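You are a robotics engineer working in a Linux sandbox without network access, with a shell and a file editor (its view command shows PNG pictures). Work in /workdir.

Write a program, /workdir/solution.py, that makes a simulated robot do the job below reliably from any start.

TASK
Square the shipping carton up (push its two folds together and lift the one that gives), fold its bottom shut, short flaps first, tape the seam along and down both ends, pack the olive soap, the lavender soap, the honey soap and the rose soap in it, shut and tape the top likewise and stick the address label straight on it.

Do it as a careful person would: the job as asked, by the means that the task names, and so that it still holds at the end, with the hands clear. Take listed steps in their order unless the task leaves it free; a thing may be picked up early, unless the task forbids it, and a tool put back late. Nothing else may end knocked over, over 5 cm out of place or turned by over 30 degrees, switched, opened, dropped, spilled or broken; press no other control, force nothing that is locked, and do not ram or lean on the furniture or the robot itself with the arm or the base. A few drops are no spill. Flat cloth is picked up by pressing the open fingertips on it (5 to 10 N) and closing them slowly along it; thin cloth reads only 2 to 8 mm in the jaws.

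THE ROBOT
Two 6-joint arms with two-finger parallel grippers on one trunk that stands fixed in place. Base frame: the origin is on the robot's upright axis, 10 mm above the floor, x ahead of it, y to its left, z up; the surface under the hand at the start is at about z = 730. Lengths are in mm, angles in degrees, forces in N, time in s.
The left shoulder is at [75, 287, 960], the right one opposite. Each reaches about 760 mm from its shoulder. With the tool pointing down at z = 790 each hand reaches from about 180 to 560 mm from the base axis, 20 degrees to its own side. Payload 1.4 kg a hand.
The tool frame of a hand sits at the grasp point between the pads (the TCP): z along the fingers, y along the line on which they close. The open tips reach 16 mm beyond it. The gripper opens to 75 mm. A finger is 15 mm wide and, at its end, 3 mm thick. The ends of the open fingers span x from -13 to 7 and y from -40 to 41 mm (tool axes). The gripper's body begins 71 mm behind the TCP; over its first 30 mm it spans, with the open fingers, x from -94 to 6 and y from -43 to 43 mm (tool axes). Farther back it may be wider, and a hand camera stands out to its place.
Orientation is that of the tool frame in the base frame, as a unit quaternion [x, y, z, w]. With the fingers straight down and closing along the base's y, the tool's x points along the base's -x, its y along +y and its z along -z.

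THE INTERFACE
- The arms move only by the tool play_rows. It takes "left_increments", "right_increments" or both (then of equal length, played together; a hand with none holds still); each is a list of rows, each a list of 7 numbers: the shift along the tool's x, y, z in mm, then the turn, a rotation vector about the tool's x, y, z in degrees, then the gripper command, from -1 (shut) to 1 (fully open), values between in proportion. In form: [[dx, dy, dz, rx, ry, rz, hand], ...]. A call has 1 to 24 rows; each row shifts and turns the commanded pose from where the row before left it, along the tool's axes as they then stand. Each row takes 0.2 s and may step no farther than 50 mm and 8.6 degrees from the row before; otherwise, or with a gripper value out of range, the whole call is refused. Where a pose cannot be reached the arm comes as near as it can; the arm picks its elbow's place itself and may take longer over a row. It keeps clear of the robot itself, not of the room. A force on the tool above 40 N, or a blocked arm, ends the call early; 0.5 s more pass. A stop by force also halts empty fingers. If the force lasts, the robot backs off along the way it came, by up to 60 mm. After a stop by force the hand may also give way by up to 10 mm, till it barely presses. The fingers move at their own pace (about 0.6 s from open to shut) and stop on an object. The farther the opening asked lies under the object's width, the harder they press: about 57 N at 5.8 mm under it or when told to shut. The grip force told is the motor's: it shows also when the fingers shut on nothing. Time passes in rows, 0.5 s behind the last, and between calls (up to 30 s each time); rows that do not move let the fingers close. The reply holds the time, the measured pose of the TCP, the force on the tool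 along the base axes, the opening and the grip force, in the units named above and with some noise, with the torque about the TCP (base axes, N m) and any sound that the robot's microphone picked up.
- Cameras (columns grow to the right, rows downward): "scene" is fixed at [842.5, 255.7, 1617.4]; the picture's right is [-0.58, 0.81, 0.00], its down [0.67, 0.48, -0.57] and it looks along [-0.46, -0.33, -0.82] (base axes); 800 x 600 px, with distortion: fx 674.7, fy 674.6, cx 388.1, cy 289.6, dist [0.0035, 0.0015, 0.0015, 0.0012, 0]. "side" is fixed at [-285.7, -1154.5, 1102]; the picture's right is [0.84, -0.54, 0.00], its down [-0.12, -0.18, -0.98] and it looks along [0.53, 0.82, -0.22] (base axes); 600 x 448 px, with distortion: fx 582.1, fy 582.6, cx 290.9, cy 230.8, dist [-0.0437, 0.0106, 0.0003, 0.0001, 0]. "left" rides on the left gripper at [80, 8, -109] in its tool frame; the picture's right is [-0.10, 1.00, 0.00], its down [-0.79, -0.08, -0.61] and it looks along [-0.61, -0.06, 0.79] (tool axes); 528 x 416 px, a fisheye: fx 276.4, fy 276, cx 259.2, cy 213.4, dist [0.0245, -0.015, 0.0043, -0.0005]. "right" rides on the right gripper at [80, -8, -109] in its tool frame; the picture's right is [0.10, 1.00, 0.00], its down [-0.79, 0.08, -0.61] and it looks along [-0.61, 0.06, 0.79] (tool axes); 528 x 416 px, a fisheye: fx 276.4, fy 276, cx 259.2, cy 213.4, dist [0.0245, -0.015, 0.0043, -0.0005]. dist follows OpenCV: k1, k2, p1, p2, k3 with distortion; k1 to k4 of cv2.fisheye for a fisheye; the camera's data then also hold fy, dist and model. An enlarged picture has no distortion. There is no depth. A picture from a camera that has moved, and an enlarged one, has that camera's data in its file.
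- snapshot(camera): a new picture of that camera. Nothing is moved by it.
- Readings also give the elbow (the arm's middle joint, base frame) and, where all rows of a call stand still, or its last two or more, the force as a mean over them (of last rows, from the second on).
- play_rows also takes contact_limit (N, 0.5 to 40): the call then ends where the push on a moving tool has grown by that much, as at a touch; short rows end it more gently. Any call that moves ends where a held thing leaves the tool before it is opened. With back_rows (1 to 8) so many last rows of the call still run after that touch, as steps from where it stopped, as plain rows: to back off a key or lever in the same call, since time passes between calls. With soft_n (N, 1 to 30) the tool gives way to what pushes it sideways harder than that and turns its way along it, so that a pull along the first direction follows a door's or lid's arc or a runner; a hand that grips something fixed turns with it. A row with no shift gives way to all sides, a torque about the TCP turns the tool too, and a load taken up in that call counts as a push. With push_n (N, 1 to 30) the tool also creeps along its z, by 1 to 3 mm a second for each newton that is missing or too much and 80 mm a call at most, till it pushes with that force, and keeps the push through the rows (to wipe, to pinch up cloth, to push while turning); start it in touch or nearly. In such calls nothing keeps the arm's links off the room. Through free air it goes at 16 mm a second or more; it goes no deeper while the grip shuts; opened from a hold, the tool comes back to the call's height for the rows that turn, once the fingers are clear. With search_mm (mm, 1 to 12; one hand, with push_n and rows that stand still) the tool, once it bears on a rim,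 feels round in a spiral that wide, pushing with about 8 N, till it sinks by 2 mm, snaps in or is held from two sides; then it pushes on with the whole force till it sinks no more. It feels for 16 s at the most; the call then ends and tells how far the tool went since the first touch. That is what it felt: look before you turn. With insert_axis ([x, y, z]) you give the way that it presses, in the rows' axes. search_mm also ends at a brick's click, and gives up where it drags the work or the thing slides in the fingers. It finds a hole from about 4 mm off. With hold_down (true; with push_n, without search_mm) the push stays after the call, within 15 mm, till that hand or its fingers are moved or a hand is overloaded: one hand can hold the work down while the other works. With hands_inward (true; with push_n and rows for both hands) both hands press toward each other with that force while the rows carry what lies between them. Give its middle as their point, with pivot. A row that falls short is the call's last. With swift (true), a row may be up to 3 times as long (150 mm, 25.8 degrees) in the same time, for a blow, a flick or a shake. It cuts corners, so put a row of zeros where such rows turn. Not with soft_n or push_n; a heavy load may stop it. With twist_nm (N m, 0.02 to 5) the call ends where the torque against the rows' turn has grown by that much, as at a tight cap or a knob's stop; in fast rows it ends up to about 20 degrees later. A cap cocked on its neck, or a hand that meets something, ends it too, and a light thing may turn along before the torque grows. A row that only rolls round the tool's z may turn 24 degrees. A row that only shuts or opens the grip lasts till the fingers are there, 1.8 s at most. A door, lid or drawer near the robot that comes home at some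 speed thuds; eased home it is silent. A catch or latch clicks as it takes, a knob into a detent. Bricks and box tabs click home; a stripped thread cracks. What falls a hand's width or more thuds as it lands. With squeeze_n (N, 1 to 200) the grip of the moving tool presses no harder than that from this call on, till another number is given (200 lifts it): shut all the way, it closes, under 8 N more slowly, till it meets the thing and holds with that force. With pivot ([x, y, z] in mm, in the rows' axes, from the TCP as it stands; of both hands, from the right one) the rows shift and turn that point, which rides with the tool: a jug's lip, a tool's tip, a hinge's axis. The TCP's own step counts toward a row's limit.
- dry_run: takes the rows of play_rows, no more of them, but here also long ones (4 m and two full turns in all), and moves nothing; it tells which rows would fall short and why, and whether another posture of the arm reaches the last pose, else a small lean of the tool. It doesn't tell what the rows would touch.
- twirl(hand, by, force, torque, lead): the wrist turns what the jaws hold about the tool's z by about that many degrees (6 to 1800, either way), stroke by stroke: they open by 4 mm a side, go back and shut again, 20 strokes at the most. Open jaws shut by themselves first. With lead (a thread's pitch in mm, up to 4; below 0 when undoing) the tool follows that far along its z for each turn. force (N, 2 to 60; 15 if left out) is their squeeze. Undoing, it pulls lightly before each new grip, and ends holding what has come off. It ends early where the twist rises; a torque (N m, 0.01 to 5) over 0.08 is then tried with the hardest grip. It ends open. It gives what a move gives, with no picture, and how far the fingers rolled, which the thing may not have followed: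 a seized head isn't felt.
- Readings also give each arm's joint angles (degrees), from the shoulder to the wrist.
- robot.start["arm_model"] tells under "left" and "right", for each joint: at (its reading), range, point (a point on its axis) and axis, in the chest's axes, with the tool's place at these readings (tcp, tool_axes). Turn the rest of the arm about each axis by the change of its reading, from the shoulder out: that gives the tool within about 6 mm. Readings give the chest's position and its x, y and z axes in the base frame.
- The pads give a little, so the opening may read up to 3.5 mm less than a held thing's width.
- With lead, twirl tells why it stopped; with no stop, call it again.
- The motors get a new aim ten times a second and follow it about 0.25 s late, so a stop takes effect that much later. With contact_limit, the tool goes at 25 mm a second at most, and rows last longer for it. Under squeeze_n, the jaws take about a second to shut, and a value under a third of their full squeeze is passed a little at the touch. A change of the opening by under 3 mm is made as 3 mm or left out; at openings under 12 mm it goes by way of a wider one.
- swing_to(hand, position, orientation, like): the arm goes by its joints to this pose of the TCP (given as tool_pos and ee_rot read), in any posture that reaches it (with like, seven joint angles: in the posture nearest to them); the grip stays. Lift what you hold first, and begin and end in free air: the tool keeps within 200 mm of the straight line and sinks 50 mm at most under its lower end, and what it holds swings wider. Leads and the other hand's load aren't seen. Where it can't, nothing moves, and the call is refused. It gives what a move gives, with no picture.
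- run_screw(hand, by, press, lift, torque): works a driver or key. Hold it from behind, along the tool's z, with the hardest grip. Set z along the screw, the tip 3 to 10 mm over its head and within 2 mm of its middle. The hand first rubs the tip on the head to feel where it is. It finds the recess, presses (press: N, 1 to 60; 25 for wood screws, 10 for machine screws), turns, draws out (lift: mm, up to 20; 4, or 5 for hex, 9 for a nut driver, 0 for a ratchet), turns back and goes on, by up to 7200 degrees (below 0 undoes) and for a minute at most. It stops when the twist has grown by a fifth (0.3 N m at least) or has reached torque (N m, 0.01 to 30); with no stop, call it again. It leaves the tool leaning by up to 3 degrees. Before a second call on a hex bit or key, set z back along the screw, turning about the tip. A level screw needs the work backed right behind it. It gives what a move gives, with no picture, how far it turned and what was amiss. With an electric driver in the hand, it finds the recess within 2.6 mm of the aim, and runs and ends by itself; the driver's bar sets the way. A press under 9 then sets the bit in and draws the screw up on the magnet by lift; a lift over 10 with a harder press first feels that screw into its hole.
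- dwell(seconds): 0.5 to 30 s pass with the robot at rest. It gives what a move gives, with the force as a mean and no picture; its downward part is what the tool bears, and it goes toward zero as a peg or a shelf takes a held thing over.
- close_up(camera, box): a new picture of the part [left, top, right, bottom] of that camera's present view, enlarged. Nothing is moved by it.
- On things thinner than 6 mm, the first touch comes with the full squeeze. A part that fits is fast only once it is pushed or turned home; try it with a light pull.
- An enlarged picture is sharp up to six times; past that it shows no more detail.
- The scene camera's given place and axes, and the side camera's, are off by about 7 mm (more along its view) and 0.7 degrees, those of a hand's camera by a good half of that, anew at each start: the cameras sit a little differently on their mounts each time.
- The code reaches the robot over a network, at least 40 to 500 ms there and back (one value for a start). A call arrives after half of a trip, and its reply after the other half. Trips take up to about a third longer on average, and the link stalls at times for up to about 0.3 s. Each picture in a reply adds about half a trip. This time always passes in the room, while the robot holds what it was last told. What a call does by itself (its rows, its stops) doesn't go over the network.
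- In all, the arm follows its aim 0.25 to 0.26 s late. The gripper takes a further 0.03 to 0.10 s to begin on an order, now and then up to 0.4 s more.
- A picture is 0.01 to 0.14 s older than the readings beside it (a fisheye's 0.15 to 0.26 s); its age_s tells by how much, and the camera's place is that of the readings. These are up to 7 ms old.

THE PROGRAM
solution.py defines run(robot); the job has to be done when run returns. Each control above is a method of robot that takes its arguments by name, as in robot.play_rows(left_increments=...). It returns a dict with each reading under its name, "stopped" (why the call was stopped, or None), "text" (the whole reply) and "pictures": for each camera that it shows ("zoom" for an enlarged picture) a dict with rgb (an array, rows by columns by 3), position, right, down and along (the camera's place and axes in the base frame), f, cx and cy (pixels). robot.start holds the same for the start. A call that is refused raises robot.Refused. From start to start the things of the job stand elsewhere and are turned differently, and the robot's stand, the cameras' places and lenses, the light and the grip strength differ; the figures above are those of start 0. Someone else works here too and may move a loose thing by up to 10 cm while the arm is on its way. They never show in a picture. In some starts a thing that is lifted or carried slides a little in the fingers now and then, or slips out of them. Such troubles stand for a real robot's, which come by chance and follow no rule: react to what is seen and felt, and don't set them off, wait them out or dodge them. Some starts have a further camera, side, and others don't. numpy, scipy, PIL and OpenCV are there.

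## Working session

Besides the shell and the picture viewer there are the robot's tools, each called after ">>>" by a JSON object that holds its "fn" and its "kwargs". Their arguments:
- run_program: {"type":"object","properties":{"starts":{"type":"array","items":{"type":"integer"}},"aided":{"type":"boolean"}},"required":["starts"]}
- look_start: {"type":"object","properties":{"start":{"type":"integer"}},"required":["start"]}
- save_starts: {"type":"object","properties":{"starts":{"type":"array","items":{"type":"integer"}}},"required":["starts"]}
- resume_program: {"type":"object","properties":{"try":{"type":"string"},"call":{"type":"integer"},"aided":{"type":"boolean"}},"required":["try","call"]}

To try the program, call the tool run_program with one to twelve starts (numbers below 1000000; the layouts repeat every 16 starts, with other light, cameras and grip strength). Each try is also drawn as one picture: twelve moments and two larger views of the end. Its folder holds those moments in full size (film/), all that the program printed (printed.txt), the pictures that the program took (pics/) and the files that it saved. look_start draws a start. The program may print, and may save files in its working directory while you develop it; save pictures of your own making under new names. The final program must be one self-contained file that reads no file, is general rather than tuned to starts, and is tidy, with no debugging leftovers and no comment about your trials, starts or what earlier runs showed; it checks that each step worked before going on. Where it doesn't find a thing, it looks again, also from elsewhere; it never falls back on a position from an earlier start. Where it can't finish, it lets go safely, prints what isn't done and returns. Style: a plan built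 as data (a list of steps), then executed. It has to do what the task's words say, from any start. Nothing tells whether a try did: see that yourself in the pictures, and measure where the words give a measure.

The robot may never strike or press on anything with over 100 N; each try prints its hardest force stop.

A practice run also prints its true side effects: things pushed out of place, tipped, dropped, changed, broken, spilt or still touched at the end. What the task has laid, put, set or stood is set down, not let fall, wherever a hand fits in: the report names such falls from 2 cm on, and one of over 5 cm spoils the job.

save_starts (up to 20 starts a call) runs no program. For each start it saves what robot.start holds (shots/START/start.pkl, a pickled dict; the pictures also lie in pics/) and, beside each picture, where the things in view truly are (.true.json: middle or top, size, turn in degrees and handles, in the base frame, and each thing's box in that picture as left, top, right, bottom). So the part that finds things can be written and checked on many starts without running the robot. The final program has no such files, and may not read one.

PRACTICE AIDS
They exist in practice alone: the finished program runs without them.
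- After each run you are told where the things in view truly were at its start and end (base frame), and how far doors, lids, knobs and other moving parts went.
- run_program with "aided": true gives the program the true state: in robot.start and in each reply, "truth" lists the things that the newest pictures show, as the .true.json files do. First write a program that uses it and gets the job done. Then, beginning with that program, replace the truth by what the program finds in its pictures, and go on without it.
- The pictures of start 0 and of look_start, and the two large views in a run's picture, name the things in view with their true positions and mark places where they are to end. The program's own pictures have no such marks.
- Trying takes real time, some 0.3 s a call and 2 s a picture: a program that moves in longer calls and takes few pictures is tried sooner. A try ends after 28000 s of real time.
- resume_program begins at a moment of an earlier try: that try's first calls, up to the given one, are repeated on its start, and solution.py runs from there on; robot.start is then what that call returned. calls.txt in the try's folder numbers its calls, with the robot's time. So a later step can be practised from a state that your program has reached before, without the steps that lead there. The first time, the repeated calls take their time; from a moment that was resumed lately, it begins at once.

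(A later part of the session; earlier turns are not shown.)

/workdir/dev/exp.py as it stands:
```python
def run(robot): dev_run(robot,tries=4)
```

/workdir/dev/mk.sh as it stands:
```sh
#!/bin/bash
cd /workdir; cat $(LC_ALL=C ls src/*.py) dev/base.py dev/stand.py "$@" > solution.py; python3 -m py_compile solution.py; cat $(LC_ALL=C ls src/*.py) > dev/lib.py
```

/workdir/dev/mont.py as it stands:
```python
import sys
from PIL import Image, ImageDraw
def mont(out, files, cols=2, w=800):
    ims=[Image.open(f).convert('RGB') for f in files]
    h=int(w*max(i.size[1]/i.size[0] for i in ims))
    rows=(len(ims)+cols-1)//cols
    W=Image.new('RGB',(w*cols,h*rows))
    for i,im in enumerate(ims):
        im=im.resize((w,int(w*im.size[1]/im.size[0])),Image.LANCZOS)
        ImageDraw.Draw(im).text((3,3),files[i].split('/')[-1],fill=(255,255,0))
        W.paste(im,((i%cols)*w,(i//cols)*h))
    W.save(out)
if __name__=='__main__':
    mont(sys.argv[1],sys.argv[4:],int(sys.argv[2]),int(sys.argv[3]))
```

```bash
cd /workdir; grep -v "^  \[" runs/085_start129/log.txt | cut -c1-170 | grep -v "^   lift" | sed -n '1,200p' | grep -B3 -A3 TROUBLE; python3 dev/mont.py dev/m.png 3 620 $(for s in 129 130 134 136 141 142; do ls runs/085_start$s/*_scene_*.png | tail -1; done)
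```

```text
  shift lavender l -> 500,270 -30
  shift honey l -> 580,210 -30
  shift rose l -> 640,110 -45
TROUBLE [119] stopped in row 14 (left hand): the held thing left the tool; the commanded pose is now the measured one @make_room>shift_soap>carry_soap>leave_soap>travel>s
#3 [129] 212s look at the flat carton
#4 [133] 215s slide the flat carton within reach
#5 [146] 239s square the carton up
--
#8 [207] 339s fold the first short bottom flap
   lag 5
[213] short |r 481,-286,908 e19,-13,25 9d F-3,-1,15 M13,1,-5 w0.0
TROUBLE [222] a short flap has not taken its fold @fold_short
[234] towed |r 378,-284,986 e-1,-2,1 1d F2,0,0 M-8,5,-3 w2.5
   lag 14
[248] short |r 463,-276,891 e3,-4,7 2d F-2,1,5 M-6,-8,-2 w0.0
--
  slide r 506,-571,759 0,0,31 at 31,0,31 tilt 27
[306] slide |r 453,-629,761 e-3,2,-2 1d F-1,0,0 M-12,-10,1 w21.8
[308] slid |r 450,-619,762 e-1,-3,-1 1d F1,-1,1 M-3,29,-10 w21.8
TROUBLE [321] stopped in row 6 (right hand): the held thing left the tool; the commanded pose is now the measured one @tape>take_gun>move>play
   hold 22 4,-4,29
TROUBLE [352] stopped in row 5 (right hand): the held thing left the tool; the commanded pose is now the measured one @tape>travel>swing>move>play
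  slide r 428,-496,762 -49,-169,-2 at 220,-34,15 tilt 22
[381] slide |r 387,-536,784 e0,-1,1 0d F0,-1,2 M3,-5,-1 w23.9
[383] slid |r 307,-471,784 e3,-2,1 1d F2,-4,4 M-2,27,6 w23.9
  slide r 446,-626,801 -16,-119,119 at 15,0,27 tilt 14
[396] slide |r 524,-490,757 e-2,-2,1 0d F1,-1,1 M13,15,5 w21.8
[398] slid |r 529,-649,812 e0,0,1 0d F-4,3,2 M1,-5,-4 w21.8
TROUBLE [462] the tape gun is not to be made out @tape>take_gun
  slide r 460,-567,774 84,42,51 at 153,27,29 tilt 2
[480] slide |r 361,-596,799 e1,0,3 0d F1,0,2 M-17,-19,2 w52.0
[482] slid |r 488,-527,798 e0,-3,2 1d F-4,2,0 M12,-9,8 w52.0
--
#19 [726] 1270s pack soap 4 of 4
  berth 19,-12,8 16
  shift rose l -> 540,130 -45
TROUBLE [737] stopped in row 2 (left hand): the held thing left the tool; the commanded pose is now the measured one @pack>fetch_soap>shift_soap>carry_soap>leave_soap>mov
  berth 19,-12,8 16
#20 [771] 1344s bring the carton back before the hands
[777] towed |r 346,-240,892 e-3,-1,-1 1d F1,2,-1 M-28,-20,4 w2.5
```

View /workdir/dev/m.png

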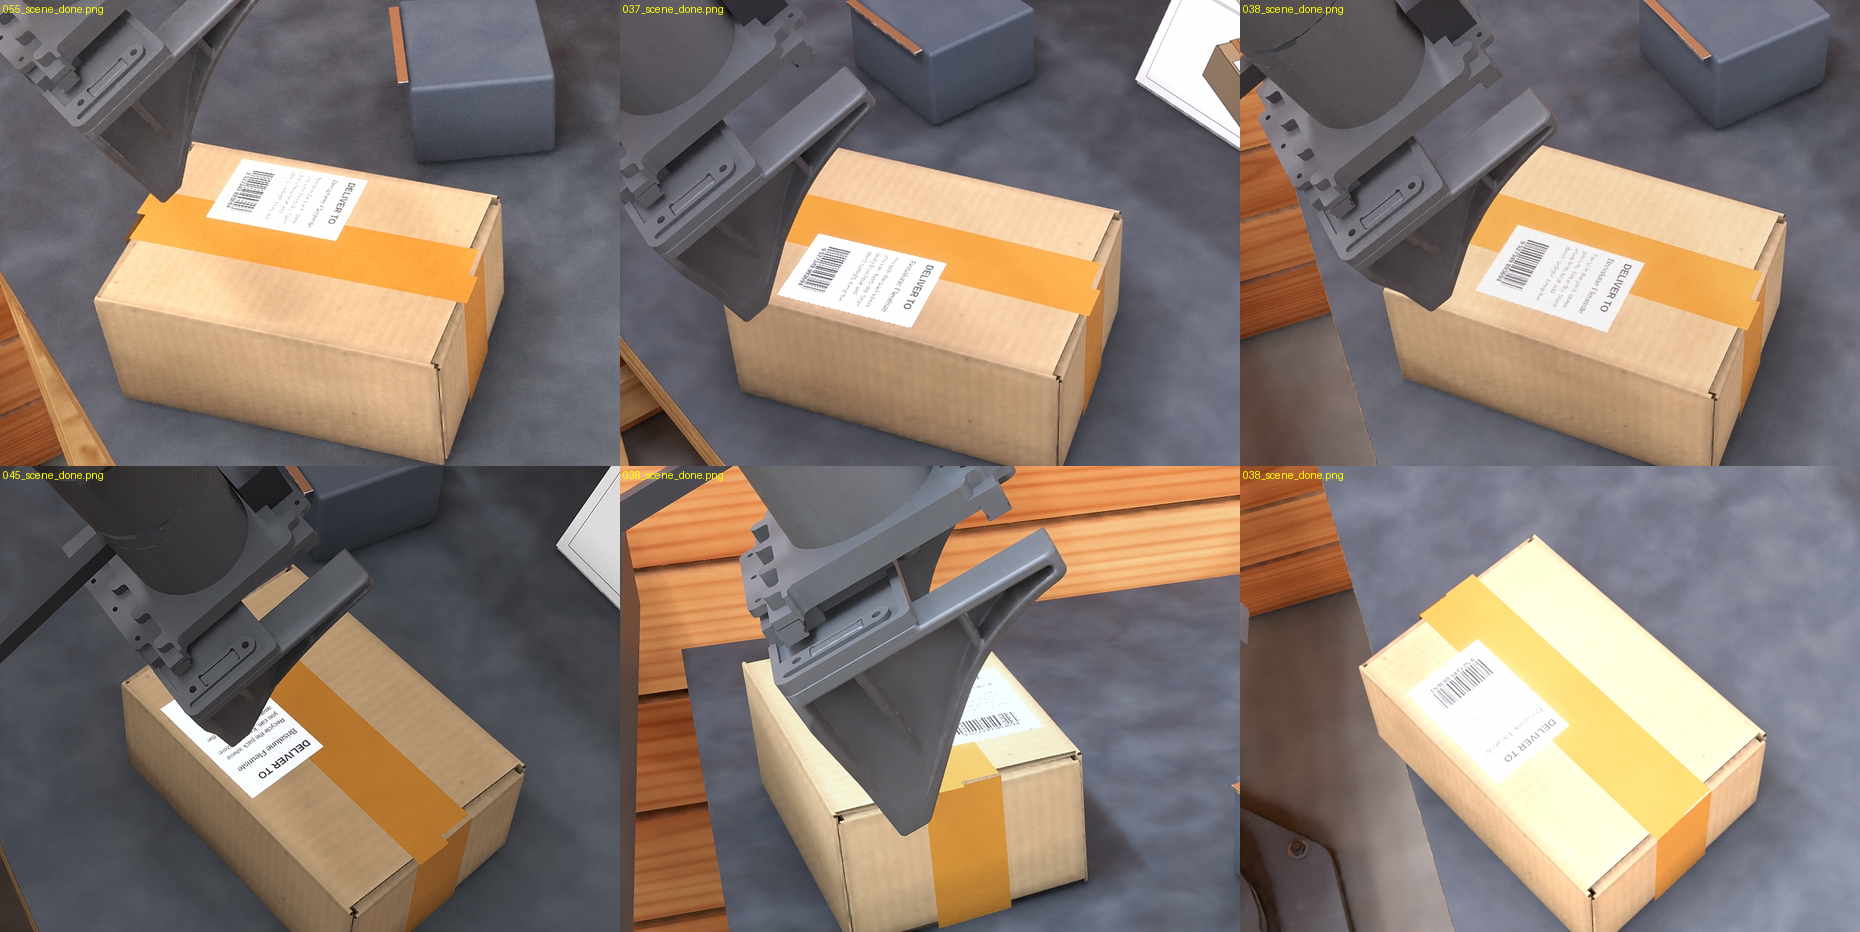

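```bash
cd /workdir; dev/mk.sh dev/exp.py; cat dev/fakes.sh; time SHOW=FAIL timeout 570 dev/fakes.sh "128 131 132 133 135 137 106 123 124 127 136 142" 2>&1 | cut -c1-220 | tail -30
```

```text
#!/bin/bash
cd /workdir; L=${1:-$(ls dev/scenes | sed 's/.pkl//' | sort -n)}; echo $L | tr ' ' '\n' | xargs -P2 -I{} sh -c "python3 dev/fake.py {} $2 2>&1 | tail -5"
L131 robot 1018s cpu 43s 
L128 robot 979s cpu 44s 
L132 robot 909s cpu 43s 
L133 robot 1150s cpu 56s 
L135 robot 951s cpu 55s 
L137 robot 944s cpu 71s 
L106 robot 926s cpu 36s 
L123 robot 952s cpu 46s 
Traceback (most recent call last):
  File "/workdir/dev/fake.py", line 26, in <module>
    d=pickle.load(open(f'/workdir/dev/scenes/{sys.argv[1]}.pkl','rb')); f=Fake(d); job=S.Job(S.Spy(f)); rig=job.rig; rig.table=d['table']; S.ZERO_ERRORS.update(d['zero'])
                  ~~~~^^^^^^^^^^^^^^^^^^^^^^^^^^^^^^^^^^^^^^^^^^^^^^^
FileNotFoundError: [Errno 2] No such file or directory: '/workdir/dev/scenes/127.pkl'
L124 robot 972s cpu 52s 
L142 robot 992s cpu 49s 
L136 robot 1010s cpu 97s 
real	5m27.786s
user	10m8.290s
sys	0m1.880s
```

>>> {"fn": "run_program", "kwargs": {"starts": [144,147,148,149,151,152,153,154,155,156,157,159], "aided": true}}

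```text
start 144: the program ran to its end; ended at 1218 s after 703 calls; force stops 0; side effects: none; picture: runs/089_start144/film.png
truly, at the start (base frame, mm): shipping carton middle [339.0, -184.0, 750.0], turned -44.0 degrees; olive soap middle [295.0, 46.0, 764.0], turned -157.0 degrees; shipping carton inside top [312.0, -213.0, 826.0], turned -44.0 degrees; lavender soap middle [471.0, 208.0, 764.0], turned -164.0 degrees; honey soap middle [444.0, 40.0, 764.0], turned -55.0 degrees; rose soap middle [320.0, 248.0, 764.0], turned 90.0 degrees; address label middle [560.0, 27.0, 823.0], turned -119.0 degrees; shipping carton left wall middle [314.0, -160.0, 756.0], turned to 2.0 degrees (shut 90.0, open 0.0); shipping carton left bottom flap middle [258.0, -217.0, 756.0], turned to 0.0 degrees (shut 90.0, open 0.0); shipping carton left top flap middle [369.0, -102.0, 756.0], turned to 0.0 degrees (shut 90.0, open 0.0); shipping carton front bottom flap middle [281.0, -245.0, 750.0], turned to 0.0 degrees (shut 90.0, open 0.0); shipping carton front top flap middle [397.0, -124.0, 750.0], turned to 0.0 degrees (shut 90.0, open 0.0); shipping carton back wall middle [447.0, -289.0, 759.0], turned to 178.0 degrees (shut 90.0, open 0.0); shipping carton back bottom flap middle [389.0, -349.0, 759.0], turned to 0.0 degrees (shut 90.0, open 0.0); shipping carton back top flap middle [505.0, -228.0, 759.0], turned to 0.0 degrees (shut 90.0, open 0.0); shipping carton right bottom flap middle [417.0, -370.0, 752.0], turned to -0.0 degrees (shut 90.0, open 0.0)
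truly, at the end (base frame, mm): shipping carton middle [508.0, -131.0, 795.0], turned -53.0 degrees; olive soap middle [500.0, -215.0, 772.0], turned -50.0 degrees; shipping carton inside top [447.0, -178.0, 756.0], turned -53.0 degrees; lavender soap middle [429.0, -128.0, 771.0], turned 128.0 degrees; honey soap middle [491.0, -220.0, 804.0], turned -51.0 degrees; address label middle [404.0, -185.0, 843.0], turned -141.0 degrees; shipping carton back top flap middle [420.0, -206.0, 841.0], turned to 90.2 degrees (shut 90.0, open 0.0); shipping carton back wall middle [390.0, -230.0, 795.0], turned to 92.6 degrees (shut 90.0, open 0.0); shipping carton right top flap middle [492.0, -240.0, 837.0], turned to 89.9 degrees (shut 90.0, open 0.0); shipping carton left top flap middle [405.0, -121.0, 837.0], turned to 89.9 degrees (shut 90.0, open 0.0); shipping carton front top flap middle [478.0, -154.0, 841.0], turned to 90.3 degrees (shut 90.0, open 0.0); shipping carton back bottom flap middle [420.0, -206.0, 750.0], turned to 90.0 degrees (shut 90.0, open 0.0); shipping carton right wall middle [517.0, -269.0, 795.0], turned to 87.4 degrees (shut 90.0, open 0.0); shipping carton left wall middle [381.0, -92.0, 795.0], turned to 87.4 degrees (shut 90.0, open 0.0); shipping carton right bottom flap middle [492.0, -240.0, 753.0], turned to 89.7 degrees (shut 90.0, open 0.0); shipping carton left bottom flap middle [405.0, -121.0, 753.0], turned to 89.7 degrees (shut 90.0, open 0.0)
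truly, parts that move: shipping carton left wall turns from 90 (shut) to 0 (open) degrees: 2 at the start, 2 to 135 on the way, 87.4 at the end; shipping carton left bottom flap turns from 90 (shut) to 0 (open) degrees: 0 at the start, 0 to 118 on the way, 89.7 at the end; shipping carton left top flap turns from 90 (shut) to 0 (open) degrees: 0 at the start, 0 to 101 on the way, 89.9 at the end; shipping carton front bottom flap turns from 90 (shut) to 0 (open) degrees: 0 at the start, -1.9 to 90.3 on the way, 90 at the end; shipping carton front top flap turns from 90 (shut) to 0 (open) degrees: 0 at the start, -2.7 to 90.3 on the way, 90.3 at the end; shipping carton back wall turns from 90 (shut) to 0 (open) degrees: 178 at the start, 45 to 178 on the way, 92.6 at the end; shipping carton back bottom flap turns from 90 (shut) to 0 (open) degrees: 0 at the start, -5.7 to 90.3 on the way, 90 at the end; shipping carton back top flap turns from 90 (shut) to 0 (open) degrees: 0 at the start, -2.9 to 90.3 on the way, 90.2 at the end
Could not pack soap 1 of 4: stopped in row 3 (left hand): the held thing left the tool; the commanded pose is now the measured one
Could not pack soap 1 of 4: stopped in row 7 (left hand): the held thing left the tool; the commanded pose is now the measured one

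start 147: the program ran to its end; ended at 1257 s after 714 calls; force stops 0; side effects: none; picture: runs/089_start147/film.png
truly, at the start (base frame, mm): olive soap middle [543.0, 121.0, 760.0], turned 179.0 degrees; shipping carton inside top [476.0, -257.0, 822.0], turned -105.0 degrees; lavender soap middle [307.0, -134.0, 760.0], turned -113.0 degrees; honey soap middle [420.0, -49.0, 760.0], turned 175.0 degrees; rose soap middle [399.0, 103.0, 760.0], turned 24.0 degrees; address label middle [560.0, -14.0, 818.0], turned -110.0 degrees; shipping carton left bottom flap middle [446.0, -213.0, 752.0], turned to 0.0 degrees (shut 90.0, open 0.0); shipping carton front bottom flap middle [434.0, -245.0, 745.0], turned to 0.0 degrees (shut 90.0, open 0.0); shipping carton back bottom flap middle [395.0, -390.0, 754.0], turned to 0.0 degrees (shut 90.0, open 0.0); shipping carton left wall middle [524.0, -233.0, 752.0], turned to 2.0 degrees (shut 90.0, open 0.0); shipping carton right bottom flap middle [389.0, -425.0, 748.0], turned to -0.0 degrees (shut 90.0, open 0.0); shipping carton back wall middle [476.0, -412.0, 754.0], turned to 178.0 degrees (shut 90.0, open 0.0); shipping carton right wall middle [466.0, -446.0, 748.0], turned to 2.0 degrees (shut 90.0, open 0.0); shipping carton left top flap middle [601.0, -254.0, 752.0], turned to 0.0 degrees (shut 90.0, open 0.0); shipping carton front top flap middle [595.0, -289.0, 745.0], turned to 0.0 degrees (shut 90.0, open 0.0); label feeder middle [595.0, -27.0, 781.0], turned -110.0 degrees
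truly, at the end (base frame, mm): shipping carton middle [494.0, -155.0, 791.0], turned -54.0 degrees; olive soap middle [472.0, -235.0, 767.0], turned 125.0 degrees; shipping carton inside top [432.0, -201.0, 751.0], turned -54.0 degrees; lavender soap middle [415.0, -152.0, 767.0], turned 127.0 degrees; honey soap middle [489.0, -241.0, 800.0], turned 123.0 degrees; rose soap middle [412.0, -142.0, 800.0], turned -54.0 degrees; address label middle [405.0, -223.0, 838.0], turned -144.0 degrees; shipping carton back top flap middle [405.0, -229.0, 836.0], turned to 90.3 degrees (shut 90.0, open 0.0); shipping carton back wall middle [374.0, -251.0, 791.0], turned to 92.6 degrees (shut 90.0, open 0.0); shipping carton left top flap middle [392.0, -143.0, 832.0], turned to 90.0 degrees (shut 90.0, open 0.0); shipping carton right top flap middle [477.0, -263.0, 832.0], turned to 90.0 degrees (shut 90.0, open 0.0); shipping carton front top flap middle [463.0, -178.0, 836.0], turned to 90.3 degrees (shut 90.0, open 0.0); shipping carton left wall middle [368.0, -113.0, 791.0], turned to 87.4 degrees (shut 90.0, open 0.0); shipping carton back bottom flap middle [405.0, -229.0, 745.0], turned to 90.0 degrees (shut 90.0, open 0.0); shipping carton right wall middle [501.0, -293.0, 791.0], turned to 87.4 degrees (shut 90.0, open 0.0); shipping carton left bottom flap middle [392.0, -143.0, 749.0], turned to 89.7 degrees (shut 90.0, open 0.0)
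truly, parts that move: shipping carton left bottom flap turns from 90 (shut) to 0 (open) degrees: 0 at the start, 0 to 117.1 on the way, 89.7 at the end; shipping carton front bottom flap turns from 90 (shut) to 0 (open) degrees: 0 at the start, -1.9 to 90.3 on the way, 90 at the end; shipping carton back bottom flap turns from 90 (shut) to 0 (open) degrees: 0 at the start, -6.8 to 90.3 on the way, 90 at the end; shipping carton left wall turns from 90 (shut) to 0 (open) degrees: 2 at the start, 2 to 135 on the way, 87.4 at the end; shipping carton right bottom flap turns from 90 (shut) to 0 (open) degrees: -0 at the start, -0 to 122 on the way, 89.7 at the end; shipping carton back wall turns from 90 (shut) to 0 (open) degrees: 178 at the start, 45 to 178 on the way, 92.6 at the end; shipping carton right wall turns from 90 (shut) to 0 (open) degrees: 2 at the start, 2 to 135 on the way, 87.4 at the end; shipping carton left top flap turns from 90 (shut) to 0 (open) degrees: 0 at the start, 0 to 101 on the way, 90 at the end
Could not pack soap 4 of 4: the rose soap is not in the fingers

start 148: the program ran to its end; ended at 1164 s after 666 calls; force stops 0; side effects: none; picture: runs/089_start148/film.png
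truly, at the start (base frame, mm): shipping carton middle [359.0, -79.0, 737.0], turned -89.0 degrees; olive soap middle [266.0, 109.0, 752.0], turned 4.0 degrees; shipping carton inside top [320.0, -80.0, 814.0], turned -89.0 degrees; lavender soap middle [244.0, 250.0, 752.0], turned -32.0 degrees; honey soap middle [393.0, 88.0, 752.0], turned 168.0 degrees; rose soap middle [474.0, 269.0, 752.0], turned 86.0 degrees; address label middle [498.0, 149.0, 810.0], turned -89.0 degrees; shipping carton left bottom flap middle [279.0, -45.0, 743.0], turned to 0.0 degrees (shut 90.0, open 0.0); shipping carton front bottom flap middle [276.0, -80.0, 737.0], turned to 0.0 degrees (shut 90.0, open 0.0); shipping carton left wall middle [359.0, -44.0, 743.0], turned to 2.0 degrees (shut 90.0, open 0.0); shipping carton left top flap middle [439.0, -42.0, 743.0], turned to 0.0 degrees (shut 90.0, open 0.0); shipping carton back bottom flap middle [279.0, -230.0, 746.0], turned to 0.0 degrees (shut 90.0, open 0.0); shipping carton front top flap middle [443.0, -77.0, 737.0], turned to 0.0 degrees (shut 90.0, open 0.0); shipping carton back wall middle [362.0, -229.0, 746.0], turned to 178.0 degrees (shut 90.0, open 0.0); shipping carton right bottom flap middle [283.0, -265.0, 740.0], turned to -0.0 degrees (shut 90.0, open 0.0); shipping carton right wall middle [363.0, -264.0, 740.0], turned to 2.0 degrees (shut 90.0, open 0.0)
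truly, at the end (base frame, mm): shipping carton middle [493.0, -134.0, 783.0], turned -50.0 degrees; olive soap middle [473.0, -217.0, 759.0], turned 129.0 degrees; shipping carton inside top [434.0, -183.0, 743.0], turned -50.0 degrees; lavender soap middle [416.0, -139.0, 759.0], turned -51.0 degrees; honey soap middle [476.0, -216.0, 792.0], turned -49.0 degrees; rose soap middle [410.0, -132.0, 792.0], turned -52.0 degrees; address label middle [443.0, -138.0, 830.0], turned -139.0 degrees; shipping carton back top flap middle [408.0, -212.0, 828.0], turned to 90.2 degrees (shut 90.0, open 0.0); shipping carton back wall middle [379.0, -236.0, 783.0], turned to 92.2 degrees (shut 90.0, open 0.0); shipping carton right top flap middle [482.0, -242.0, 824.0], turned to 89.9 degrees (shut 90.0, open 0.0); shipping carton left top flap middle [389.0, -128.0, 824.0], turned to 89.9 degrees (shut 90.0, open 0.0); shipping carton front top flap middle [464.0, -158.0, 828.0], turned to 90.2 degrees (shut 90.0, open 0.0); shipping carton right wall middle [507.0, -271.0, 783.0], turned to 87.8 degrees (shut 90.0, open 0.0); shipping carton left wall middle [364.0, -99.0, 783.0], turned to 87.8 degrees (shut 90.0, open 0.0); shipping carton back bottom flap middle [408.0, -212.0, 737.0], turned to 90.0 degrees (shut 90.0, open 0.0); shipping carton right bottom flap middle [482.0, -242.0, 741.0], turned to 89.7 degrees (shut 90.0, open 0.0)
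truly, parts that move: shipping carton left bottom flap turns from 90 (shut) to 0 (open) degrees: 0 at the start, 0 to 122.3 on the way, 89.7 at the end; shipping carton front bottom flap turns from 90 (shut) to 0 (open) degrees: 0 at the start, -1.7 to 90.3 on the way, 90 at the end; shipping carton left wall turns from 90 (shut) to 0 (open) degrees: 2 at the start, 2 to 135 on the way, 87.8 at the end; shipping carton left top flap turns from 90 (shut) to 0 (open) degrees: 0 at the start, 0 to 101.1 on the way, 89.9 at the end; shipping carton back bottom flap turns from 90 (shut) to 0 (open) degrees: 0 at the start, -5 to 90.3 on the way, 90 at the end; shipping carton front top flap turns from 90 (shut) to 0 (open) degrees: 0 at the start, -2.1 to 90.3 on the way, 90.2 at the end; shipping carton back wall turns from 90 (shut) to 0 (open) degrees: 178 at the start, 45 to 178 on the way, 92.2 at the end; shipping carton right bottom flap turns from 90 (shut) to 0 (open) degrees: -0 at the start, -0 to 129.4 on the way, 89.7 at the end

start 149: the program ran to its end; ended at 334 s after 187 calls; force stops 0; side effects: none; picture: runs/089_start149/film.png
truly, at the start (base frame, mm): shipping carton middle [401.0, -272.0, 744.0], turned -91.0 degrees; olive soap middle [611.0, -16.0, 759.0], turned 19.0 degrees; shipping carton inside top [361.0, -271.0, 821.0], turned -91.0 degrees; lavender soap middle [478.0, 59.0, 759.0], turned -28.0 degrees; honey soap middle [386.0, 126.0, 759.0], turned -104.0 degrees; rose soap middle [430.0, -64.0, 759.0], turned -99.0 degrees; address label middle [609.0, -186.0, 817.0], turned -88.0 degrees; shipping carton left bottom flap middle [322.0, -235.0, 750.0], turned to 0.0 degrees (shut 90.0, open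 0.0); shipping carton left wall middle [402.0, -237.0, 750.0], turned to 2.0 degrees (shut 90.0, open 0.0); shipping carton front bottom flap middle [317.0, -270.0, 744.0], turned to 0.0 degrees (shut 90.0, open 0.0); shipping carton left top flap middle [482.0, -239.0, 750.0], turned to 0.0 degrees (shut 90.0, open 0.0); shipping carton front top flap middle [485.0, -274.0, 744.0], turned to 0.0 degrees (shut 90.0, open 0.0); shipping carton back bottom flap middle [314.0, -420.0, 753.0], turned to 0.0 degrees (shut 90.0, open 0.0); shipping carton back wall middle [397.0, -422.0, 753.0], turned to 178.0 degrees (shut 90.0, open 0.0); shipping carton right bottom flap middle [317.0, -455.0, 747.0], turned to -0.0 degrees (shut 90.0, open 0.0); shipping carton right wall middle [397.0, -457.0, 747.0], turned to 2.0 degrees (shut 90.0, open 0.0)
truly, at the end (base frame, mm): shipping carton middle [401.0, -272.0, 744.0], turned -91.0 degrees; olive soap middle [437.0, 237.0, 759.0], turned 30.0 degrees; shipping carton inside top [361.0, -271.0, 821.0], turned -91.0 degrees; lavender soap middle [536.0, 175.0, 759.0], turned 50.0 degrees; honey soap middle [639.0, 119.0, 759.0], turned -171.0 degrees; rose soap middle [429.0, -62.0, 759.0], turned -93.0 degrees; address label middle [609.0, -186.0, 817.0], turned -88.0 degrees; shipping carton left bottom flap middle [322.0, -235.0, 750.0], turned to 0.0 degrees (shut 90.0, open 0.0); shipping carton front bottom flap middle [317.0, -270.0, 744.0], turned to 0.0 degrees (shut 90.0, open 0.0); shipping carton left wall middle [402.0, -237.0, 750.0], turned to 2.0 degrees (shut 90.0, open 0.0); shipping carton back bottom flap middle [314.0, -420.0, 753.0], turned to 0.0 degrees (shut 90.0, open 0.0); shipping carton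 back wall middle [397.0, -422.0, 753.0], turned to 178.0 degrees (shut 90.0, open 0.0); shipping carton right bottom flap middle [317.0, -455.0, 747.0], turned to -0.0 degrees (shut 90.0, open 0.0); shipping carton left top flap middle [482.0, -239.0, 750.0], turned to 0.0 degrees (shut 90.0, open 0.0); shipping carton right wall middle [397.0, -457.0, 747.0], turned to 2.0 degrees (shut 90.0, open 0.0); shipping carton front top flap middle [485.0, -274.0, 744.0], turned to 0.0 degrees (shut 90.0, open 0.0)
truly, parts that move: shipping carton left bottom flap turns from 90 (shut) to 0 (open) degrees: 0 at the start, 0 to 0 on the way, 0 at the end; shipping carton left wall turns from 90 (shut) to 0 (open) degrees: 2 at the start, 2 to 2 on the way, 2 at the end; shipping carton front bottom flap turns from 90 (shut) to 0 (open) degrees: 0 at the start, 0 to 0 on the way, 0 at the end; shipping carton left top flap turns from 90 (shut) to 0 (open) degrees: 0 at the start, 0 to 0 on the way, 0 at the end; shipping carton front top flap turns from 90 (shut) to 0 (open) degrees: 0 at the start, 0 to 0 on the way, 0 at the end; shipping carton back bottom flap turns from 90 (shut) to 0 (open) degrees: 0 at the start, 0 to 0 on the way, 0 at the end; shipping carton back wall turns from 90 (shut) to 0 (open) degrees: 178 at the start, 178 to 178 on the way, 178 at the end; shipping carton right bottom flap turns from 90 (shut) to 0 (open) degrees: -0 at the start, -0 to -0 on the way, -0 at the end
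Could not move the soaps out of the way: the olive soap was out of reach
Could not move the soaps out of the way: stopped in row 2 (right hand): the held thing left the tool; the commanded pose is now the measured one
Could not move the soaps out of the way: the olive has been moved
Could not move the soaps out of the way: stopped in row 3 (right hand): the held thing left the tool; the commanded pose is now the measured one

start 151: the program ran to its end; ended at 1199 s after 694 calls; force stops 0; side effects: none; picture: runs/089_start151/film.png
truly, at the start (base frame, mm): shipping carton middle [412.0, -76.0, 737.0], turned -89.0 degrees; olive soap middle [323.0, 152.0, 751.0], turned 177.0 degrees; shipping carton inside top [372.0, -76.0, 813.0], turned -89.0 degrees; lavender soap middle [348.0, 287.0, 751.0], turned -26.0 degrees; honey soap middle [444.0, 115.0, 751.0], turned -3.0 degrees; rose soap middle [493.0, 283.0, 751.0], turned -161.0 degrees; address label middle [551.0, 151.0, 810.0], turned -89.0 degrees; shipping carton left bottom flap middle [331.0, -42.0, 743.0], turned to 0.0 degrees (shut 90.0, open 0.0); shipping carton front bottom flap middle [328.0, -77.0, 737.0], turned to 0.0 degrees (shut 90.0, open 0.0); shipping carton left wall middle [411.0, -41.0, 743.0], turned to 2.0 degrees (shut 90.0, open 0.0); label feeder middle [589.0, 152.0, 772.0], turned -89.0 degrees; shipping carton back bottom flap middle [330.0, -227.0, 746.0], turned to 0.0 degrees (shut 90.0, open 0.0); shipping carton right bottom flap middle [335.0, -262.0, 739.0], turned to -0.0 degrees (shut 90.0, open 0.0); shipping carton back wall middle [414.0, -226.0, 746.0], turned to 178.0 degrees (shut 90.0, open 0.0); shipping carton left top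 flap middle [491.0, -39.0, 743.0], turned to 0.0 degrees (shut 90.0, open 0.0); shipping carton front top flap middle [496.0, -74.0, 737.0], turned to 0.0 degrees (shut 90.0, open 0.0)
truly, at the end (base frame, mm): shipping carton middle [493.0, -145.0, 782.0], turned -51.0 degrees; olive soap middle [483.0, -226.0, 758.0], turned -52.0 degrees; shipping carton inside top [433.0, -193.0, 743.0], turned -51.0 degrees; lavender soap middle [416.0, -140.0, 758.0], turned -51.0 degrees; honey soap middle [483.0, -228.0, 791.0], turned 130.0 degrees; rose soap middle [420.0, -145.0, 791.0], turned 127.0 degrees; address label middle [450.0, -156.0, 830.0], turned -140.0 degrees; shipping carton back top flap middle [407.0, -222.0, 828.0], turned to 90.2 degrees (shut 90.0, open 0.0); shipping carton back wall middle [378.0, -246.0, 782.0], turned to 92.6 degrees (shut 90.0, open 0.0); shipping carton right top flap middle [480.0, -254.0, 824.0], turned to 89.9 degrees (shut 90.0, open 0.0); shipping carton left top flap middle [390.0, -137.0, 824.0], turned to 89.9 degrees (shut 90.0, open 0.0); shipping carton front top flap middle [463.0, -169.0, 828.0], turned to 90.3 degrees (shut 90.0, open 0.0); shipping carton left wall middle [365.0, -108.0, 782.0], turned to 87.4 degrees (shut 90.0, open 0.0); shipping carton right wall middle [506.0, -282.0, 782.0], turned to 87.4 degrees (shut 90.0, open 0.0); shipping carton back bottom flap middle [407.0, -222.0, 737.0], turned to 90.0 degrees (shut 90.0, open 0.0); shipping carton right bottom flap middle [480.0, -254.0, 740.0], turned to 89.7 degrees (shut 90.0, open 0.0)
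truly, parts that move: shipping carton left bottom flap turns from 90 (shut) to 0 (open) degrees: 0 at the start, 0 to 119.1 on the way, 89.7 at the end; shipping carton front bottom flap turns from 90 (shut) to 0 (open) degrees: 0 at the start, -1.8 to 90.3 on the way, 90 at the end; shipping carton left wall turns from 90 (shut) to 0 (open) degrees: 2 at the start, 2 to 135 on the way, 87.4 at the end; shipping carton back bottom flap turns from 90 (shut) to 0 (open) degrees: 0 at the start, -4.5 to 90.3 on the way, 90 at the end; shipping carton right bottom flap turns from 90 (shut) to 0 (open) degrees: -0 at the start, -0 to 129.6 on the way, 89.7 at the end; shipping carton back wall turns from 90 (shut) to 0 (open) degrees: 178 at the start, 45 to 178 on the way, 92.6 at the end; shipping carton left top flap turns from 90 (shut) to 0 (open) degrees: 0 at the start, 0 to 101 on the way, 89.9 at the end; shipping carton front top flap turns from 90 (shut) to 0 (open) degrees: 0 at the start, -1.5 to 90.3 on the way, 90.3 at the end
Could not tape the bottom: stopped in row 6 (right hand): the held thing left the tool; the commanded pose is now the measured one
Could not pack soap 3 of 4: the honey has been moved

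start 152: the program ran to its end; ended at 1439 s after 685 calls; force stops 0; side effects: none; picture: runs/089_start152/film.png
truly, at the start (base frame, mm): shipping carton middle [393.0, -225.0, 737.0], turned -97.0 degrees; olive soap middle [328.0, -25.0, 751.0], turned -4.0 degrees; shipping carton inside top [354.0, -220.0, 813.0], turned -97.0 degrees; lavender soap middle [314.0, 105.0, 751.0], turned 53.0 degrees; honey soap middle [452.0, -41.0, 751.0], turned -11.0 degrees; rose soap middle [459.0, 60.0, 751.0], turned -23.0 degrees; address label middle [564.0, -20.0, 810.0], turned -97.0 degrees; shipping carton left bottom flap middle [318.0, -180.0, 743.0], turned to 0.0 degrees (shut 90.0, open 0.0); shipping carton front bottom flap middle [310.0, -214.0, 737.0], turned to 0.0 degrees (shut 90.0, open 0.0); shipping carton left wall middle [397.0, -190.0, 743.0], turned to 2.0 degrees (shut 90.0, open 0.0); shipping carton back bottom flap middle [291.0, -363.0, 746.0], turned to 0.0 degrees (shut 90.0, open 0.0); shipping carton back wall middle [374.0, -374.0, 746.0], turned to 178.0 degrees (shut 90.0, open 0.0); shipping carton left top flap middle [477.0, -201.0, 743.0], turned to 0.0 degrees (shut 90.0, open 0.0); shipping carton front top flap middle [476.0, -236.0, 737.0], turned to 0.0 degrees (shut 90.0, open 0.0); shipping carton right bottom flap middle [290.0, -398.0, 739.0], turned to -0.0 degrees (shut 90.0, open 0.0); shipping carton right wall middle [369.0, -409.0, 739.0], turned to 2.0 degrees (shut 90.0, open 0.0)
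truly, at the end (base frame, mm): shipping carton middle [484.0, -185.0, 782.0], turned -57.0 degrees; olive soap middle [467.0, -260.0, 758.0], turned 123.0 degrees; shipping carton inside top [420.0, -227.0, 743.0], turned -57.0 degrees; lavender soap middle [409.0, -178.0, 758.0], turned -56.0 degrees; honey soap middle [466.0, -269.0, 791.0], turned -56.0 degrees; rose soap middle [412.0, -176.0, 791.0], turned 122.0 degrees; address label middle [393.0, -252.0, 830.0], turned -145.0 degrees; shipping carton back top flap middle [392.0, -254.0, 828.0], turned to 90.3 degrees (shut 90.0, open 0.0); shipping carton back wall middle [360.0, -275.0, 782.0], turned to 92.6 degrees (shut 90.0, open 0.0); shipping carton left top flap middle [383.0, -167.0, 824.0], turned to 90.0 degrees (shut 90.0, open 0.0); shipping carton right top flap middle [461.0, -292.0, 824.0], turned to 90.0 degrees (shut 90.0, open 0.0); shipping carton front top flap middle [452.0, -206.0, 828.0], turned to 90.3 degrees (shut 90.0, open 0.0); shipping carton left wall middle [360.0, -137.0, 782.0], turned to 87.4 degrees (shut 90.0, open 0.0); shipping carton right wall middle [484.0, -323.0, 782.0], turned to 87.4 degrees (shut 90.0, open 0.0); shipping carton back bottom flap middle [392.0, -254.0, 737.0], turned to 90.0 degrees (shut 90.0, open 0.0); shipping carton left bottom flap middle [383.0, -167.0, 740.0], turned to 89.7 degrees (shut 90.0, open 0.0)
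truly, parts that move: shipping carton left bottom flap turns from 90 (shut) to 0 (open) degrees: 0 at the start, 0 to 114.7 on the way, 89.7 at the end; shipping carton front bottom flap turns from 90 (shut) to 0 (open) degrees: 0 at the start, -1.8 to 90.3 on the way, 90 at the end; shipping carton left wall turns from 90 (shut) to 0 (open) degrees: 2 at the start, 2 to 134.3 on the way, 87.4 at the end; shipping carton back bottom flap turns from 90 (shut) to 0 (open) degrees: 0 at the start, -6.2 to 90.3 on the way, 90 at the end; shipping carton back wall turns from 90 (shut) to 0 (open) degrees: 178 at the start, 45.7 to 178 on the way, 92.6 at the end; shipping carton left top flap turns from 90 (shut) to 0 (open) degrees: 0 at the start, 0 to 101.1 on the way, 90 at the end; shipping carton front top flap turns from 90 (shut) to 0 (open) degrees: 0 at the start, -1.4 to 90.3 on the way, 90.3 at the end; shipping carton right bottom flap turns from 90 (shut) to 0 (open) degrees: -0 at the start, -0 to 127.9 on the way, 89.7 at the end

start 153: the program ran to its end; ended at 1093 s after 624 calls; force stops 0; side effects: none; picture: runs/089_start153/film.png
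truly, at the start (base frame, mm): olive soap middle [471.0, 233.0, 755.0], turned -67.0 degrees; shipping carton inside top [427.0, 37.0, 817.0], turned -77.0 degrees; lavender soap middle [287.0, 339.0, 755.0], turned -73.0 degrees; honey soap middle [432.0, 400.0, 755.0], turned 10.0 degrees; rose soap middle [332.0, 203.0, 755.0], turned -107.0 degrees; address label middle [553.0, 299.0, 813.0], turned -77.0 degrees; shipping carton left bottom flap middle [380.0, 62.0, 747.0], turned to 0.0 degrees (shut 90.0, open 0.0); shipping carton front bottom flap middle [384.0, 27.0, 740.0], turned to 0.0 degrees (shut 90.0, open 0.0); shipping carton left wall middle [458.0, 81.0, 747.0], turned to 2.0 degrees (shut 90.0, open 0.0); shipping carton back bottom flap middle [419.0, -119.0, 749.0], turned to 0.0 degrees (shut 90.0, open 0.0); shipping carton right bottom flap middle [431.0, -152.0, 743.0], turned to -0.0 degrees (shut 90.0, open 0.0); shipping carton back wall middle [501.0, -99.0, 749.0], turned to 178.0 degrees (shut 90.0, open 0.0); shipping carton left top flap middle [536.0, 99.0, 747.0], turned to 0.0 degrees (shut 90.0, open 0.0); shipping carton front top flap middle [548.0, 66.0, 740.0], turned to 0.0 degrees (shut 90.0, open 0.0); shipping carton right wall middle [509.0, -134.0, 743.0], turned to 2.0 degrees (shut 90.0, open 0.0); shipping carton back top flap middle [582.0, -80.0, 749.0], turned to 0.0 degrees (shut 90.0, open 0.0)
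truly, at the end (base frame, mm): shipping carton middle [548.0, -84.0, 786.0], turned -53.0 degrees; olive soap middle [520.0, -172.0, 762.0], turned -54.0 degrees; shipping carton inside top [486.0, -130.0, 746.0], turned -53.0 degrees; lavender soap middle [470.0, -84.0, 762.0], turned -51.0 degrees; honey soap middle [534.0, -168.0, 795.0], turned 125.0 degrees; rose soap middle [462.0, -85.0, 795.0], turned 127.0 degrees; address label middle [436.0, -136.0, 833.0], turned -143.0 degrees; shipping carton back top flap middle [457.0, -156.0, 831.0], turned to 90.2 degrees (shut 90.0, open 0.0); shipping carton back wall middle [427.0, -179.0, 786.0], turned to 91.4 degrees (shut 90.0, open 0.0); shipping carton right top flap middle [531.0, -191.0, 828.0], turned to 89.9 degrees (shut 90.0, open 0.0); shipping carton left top flap middle [444.0, -72.0, 828.0], turned to 89.9 degrees (shut 90.0, open 0.0); shipping carton front top flap middle [517.0, -107.0, 831.0], turned to 90.3 degrees (shut 90.0, open 0.0); shipping carton back bottom flap middle [457.0, -156.0, 740.0], turned to 90.0 degrees (shut 90.0, open 0.0); shipping carton right wall middle [554.0, -221.0, 786.0], turned to 88.6 degrees (shut 90.0, open 0.0); label feeder middle [590.0, 307.0, 776.0], turned -77.0 degrees; shipping carton left wall middle [420.0, -42.0, 786.0], turned to 88.6 degrees (shut 90.0, open 0.0)
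truly, parts that move: shipping carton left bottom flap turns from 90 (shut) to 0 (open) degrees: 0 at the start, 0 to 119.1 on the way, 89.7 at the end; shipping carton front bottom flap turns from 90 (shut) to 0 (open) degrees: 0 at the start, -2 to 90.3 on the way, 90 at the end; shipping carton left wall turns from 90 (shut) to 0 (open) degrees: 2 at the start, 2 to 135 on the way, 88.6 at the end; shipping carton back bottom flap turns from 90 (shut) to 0 (open) degrees: 0 at the start, -4.6 to 90.3 on the way, 90 at the end; shipping carton right bottom flap turns from 90 (shut) to 0 (open) degrees: -0 at the start, -0 to 123.9 on the way, 89.7 at the end; shipping carton back wall turns from 90 (shut) to 0 (open) degrees: 178 at the start, 45 to 178 on the way, 91.4 at the end; shipping carton left top flap turns from 90 (shut) to 0 (open) degrees: 0 at the start, 0 to 101 on the way, 89.9 at the end; shipping carton front top flap turns from 90 (shut) to 0 (open) degrees: 0 at the start, -1.5 to 90.3 on the way, 90.3 at the end

start 154: the program ran to its end; ended at 1385 s after 673 calls; force stops 0; side effects: none; picture: runs/089_start154/film.png
truly, at the start (base frame, mm): olive soap middle [323.0, 4.0, 764.0], turned 177.0 degrees; shipping carton inside top [362.0, -228.0, 826.0], turned -115.0 degrees; lavender soap middle [365.0, 193.0, 764.0], turned 164.0 degrees; honey soap middle [459.0, -22.0, 764.0], turned 159.0 degrees; rose soap middle [482.0, 115.0, 764.0], turned 111.0 degrees; address label middle [583.0, 9.0, 823.0], turned -120.0 degrees; shipping carton left bottom flap middle [341.0, -179.0, 756.0], turned to 0.0 degrees (shut 90.0, open 0.0); shipping carton front bottom flap middle [322.0, -209.0, 749.0], turned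 to 0.0 degrees (shut 90.0, open 0.0); shipping carton left wall middle [413.0, -213.0, 756.0], turned to 2.0 degrees (shut 90.0, open 0.0); shipping carton back bottom flap middle [258.0, -344.0, 758.0], turned to 0.0 degrees (shut 90.0, open 0.0); shipping carton back wall middle [333.0, -380.0, 758.0], turned to 178.0 degrees (shut 90.0, open 0.0); shipping carton left top flap middle [485.0, -247.0, 756.0], turned to 0.0 degrees (shut 90.0, open 0.0); shipping carton front top flap middle [474.0, -281.0, 749.0], turned to 0.0 degrees (shut 90.0, open 0.0); shipping carton right bottom flap middle [246.0, -377.0, 752.0], turned to -0.0 degrees (shut 90.0, open 0.0); shipping carton right wall middle [318.0, -412.0, 752.0], turned to 2.0 degrees (shut 90.0, open 0.0); shipping carton back top flap middle [409.0, -416.0, 758.0], turned to 0.0 degrees (shut 90.0, open 0.0)
truly, at the end (base frame, mm): shipping carton middle [501.0, -133.0, 795.0], turned -51.0 degrees; olive soap middle [483.0, -213.0, 771.0], turned 128.0 degrees; shipping carton inside top [441.0, -181.0, 755.0], turned -51.0 degrees; lavender soap middle [424.0, -127.0, 771.0], turned 129.0 degrees; honey soap middle [495.0, -212.0, 804.0], turned 130.0 degrees; rose soap middle [419.0, -137.0, 804.0], turned -50.0 degrees; address label middle [457.0, -138.0, 842.0], turned -138.0 degrees; shipping carton back top flap middle [415.0, -211.0, 841.0], turned to 90.2 degrees (shut 90.0, open 0.0); shipping carton back wall middle [386.0, -235.0, 795.0], turned to 92.6 degrees (shut 90.0, open 0.0); shipping carton left top flap middle [398.0, -126.0, 837.0], turned to 89.9 degrees (shut 90.0, open 0.0); shipping carton right top flap middle [488.0, -242.0, 837.0], turned to 89.9 degrees (shut 90.0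, open 0.0); shipping carton front top flap middle [471.0, -157.0, 840.0], turned to 90.2 degrees (shut 90.0, open 0.0); shipping carton back bottom flap middle [415.0, -211.0, 749.0], turned to 90.0 degrees (shut 90.0, open 0.0); shipping carton left wall middle [372.0, -97.0, 795.0], turned to 87.4 degrees (shut 90.0, open 0.0); shipping carton right wall middle [514.0, -270.0, 795.0], turned to 87.4 degrees (shut 90.0, open 0.0); shipping carton left bottom flap middle [398.0, -126.0, 753.0], turned to 89.7 degrees (shut 90.0, open 0.0)
truly, parts that move: shipping carton left bottom flap turns from 90 (shut) to 0 (open) degrees: 0 at the start, 0 to 124.7 on the way, 89.7 at the end; shipping carton front bottom flap turns from 90 (shut) to 0 (open) degrees: 0 at the start, -1.8 to 90.3 on the way, 90 at the end; shipping carton left wall turns from 90 (shut) to 0 (open) degrees: 2 at the start, 2 to 135 on the way, 87.4 at the end; shipping carton back bottom flap turns from 90 (shut) to 0 (open) degrees: 0 at the start, -4.3 to 90.3 on the way, 90 at the end; shipping carton back wall turns from 90 (shut) to 0 (open) degrees: 178 at the start, 45 to 178 on the way, 92.6 at the end; shipping carton left top flap turns from 90 (shut) to 0 (open) degrees: 0 at the start, 0 to 101.1 on the way, 89.9 at the end; shipping carton front top flap turns from 90 (shut) to 0 (open) degrees: 0 at the start, -1.4 to 90.3 on the way, 90.2 at the end; shipping carton right bottom flap turns from 90 (shut) to 0 (open) degrees: -0 at the start, -0 to 133.2 on the way, 89.7 at the end

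start 155: the program ran to its end; ended at 1210 s after 657 calls; force stops 0; side effects: none; picture: runs/089_start155/film.png
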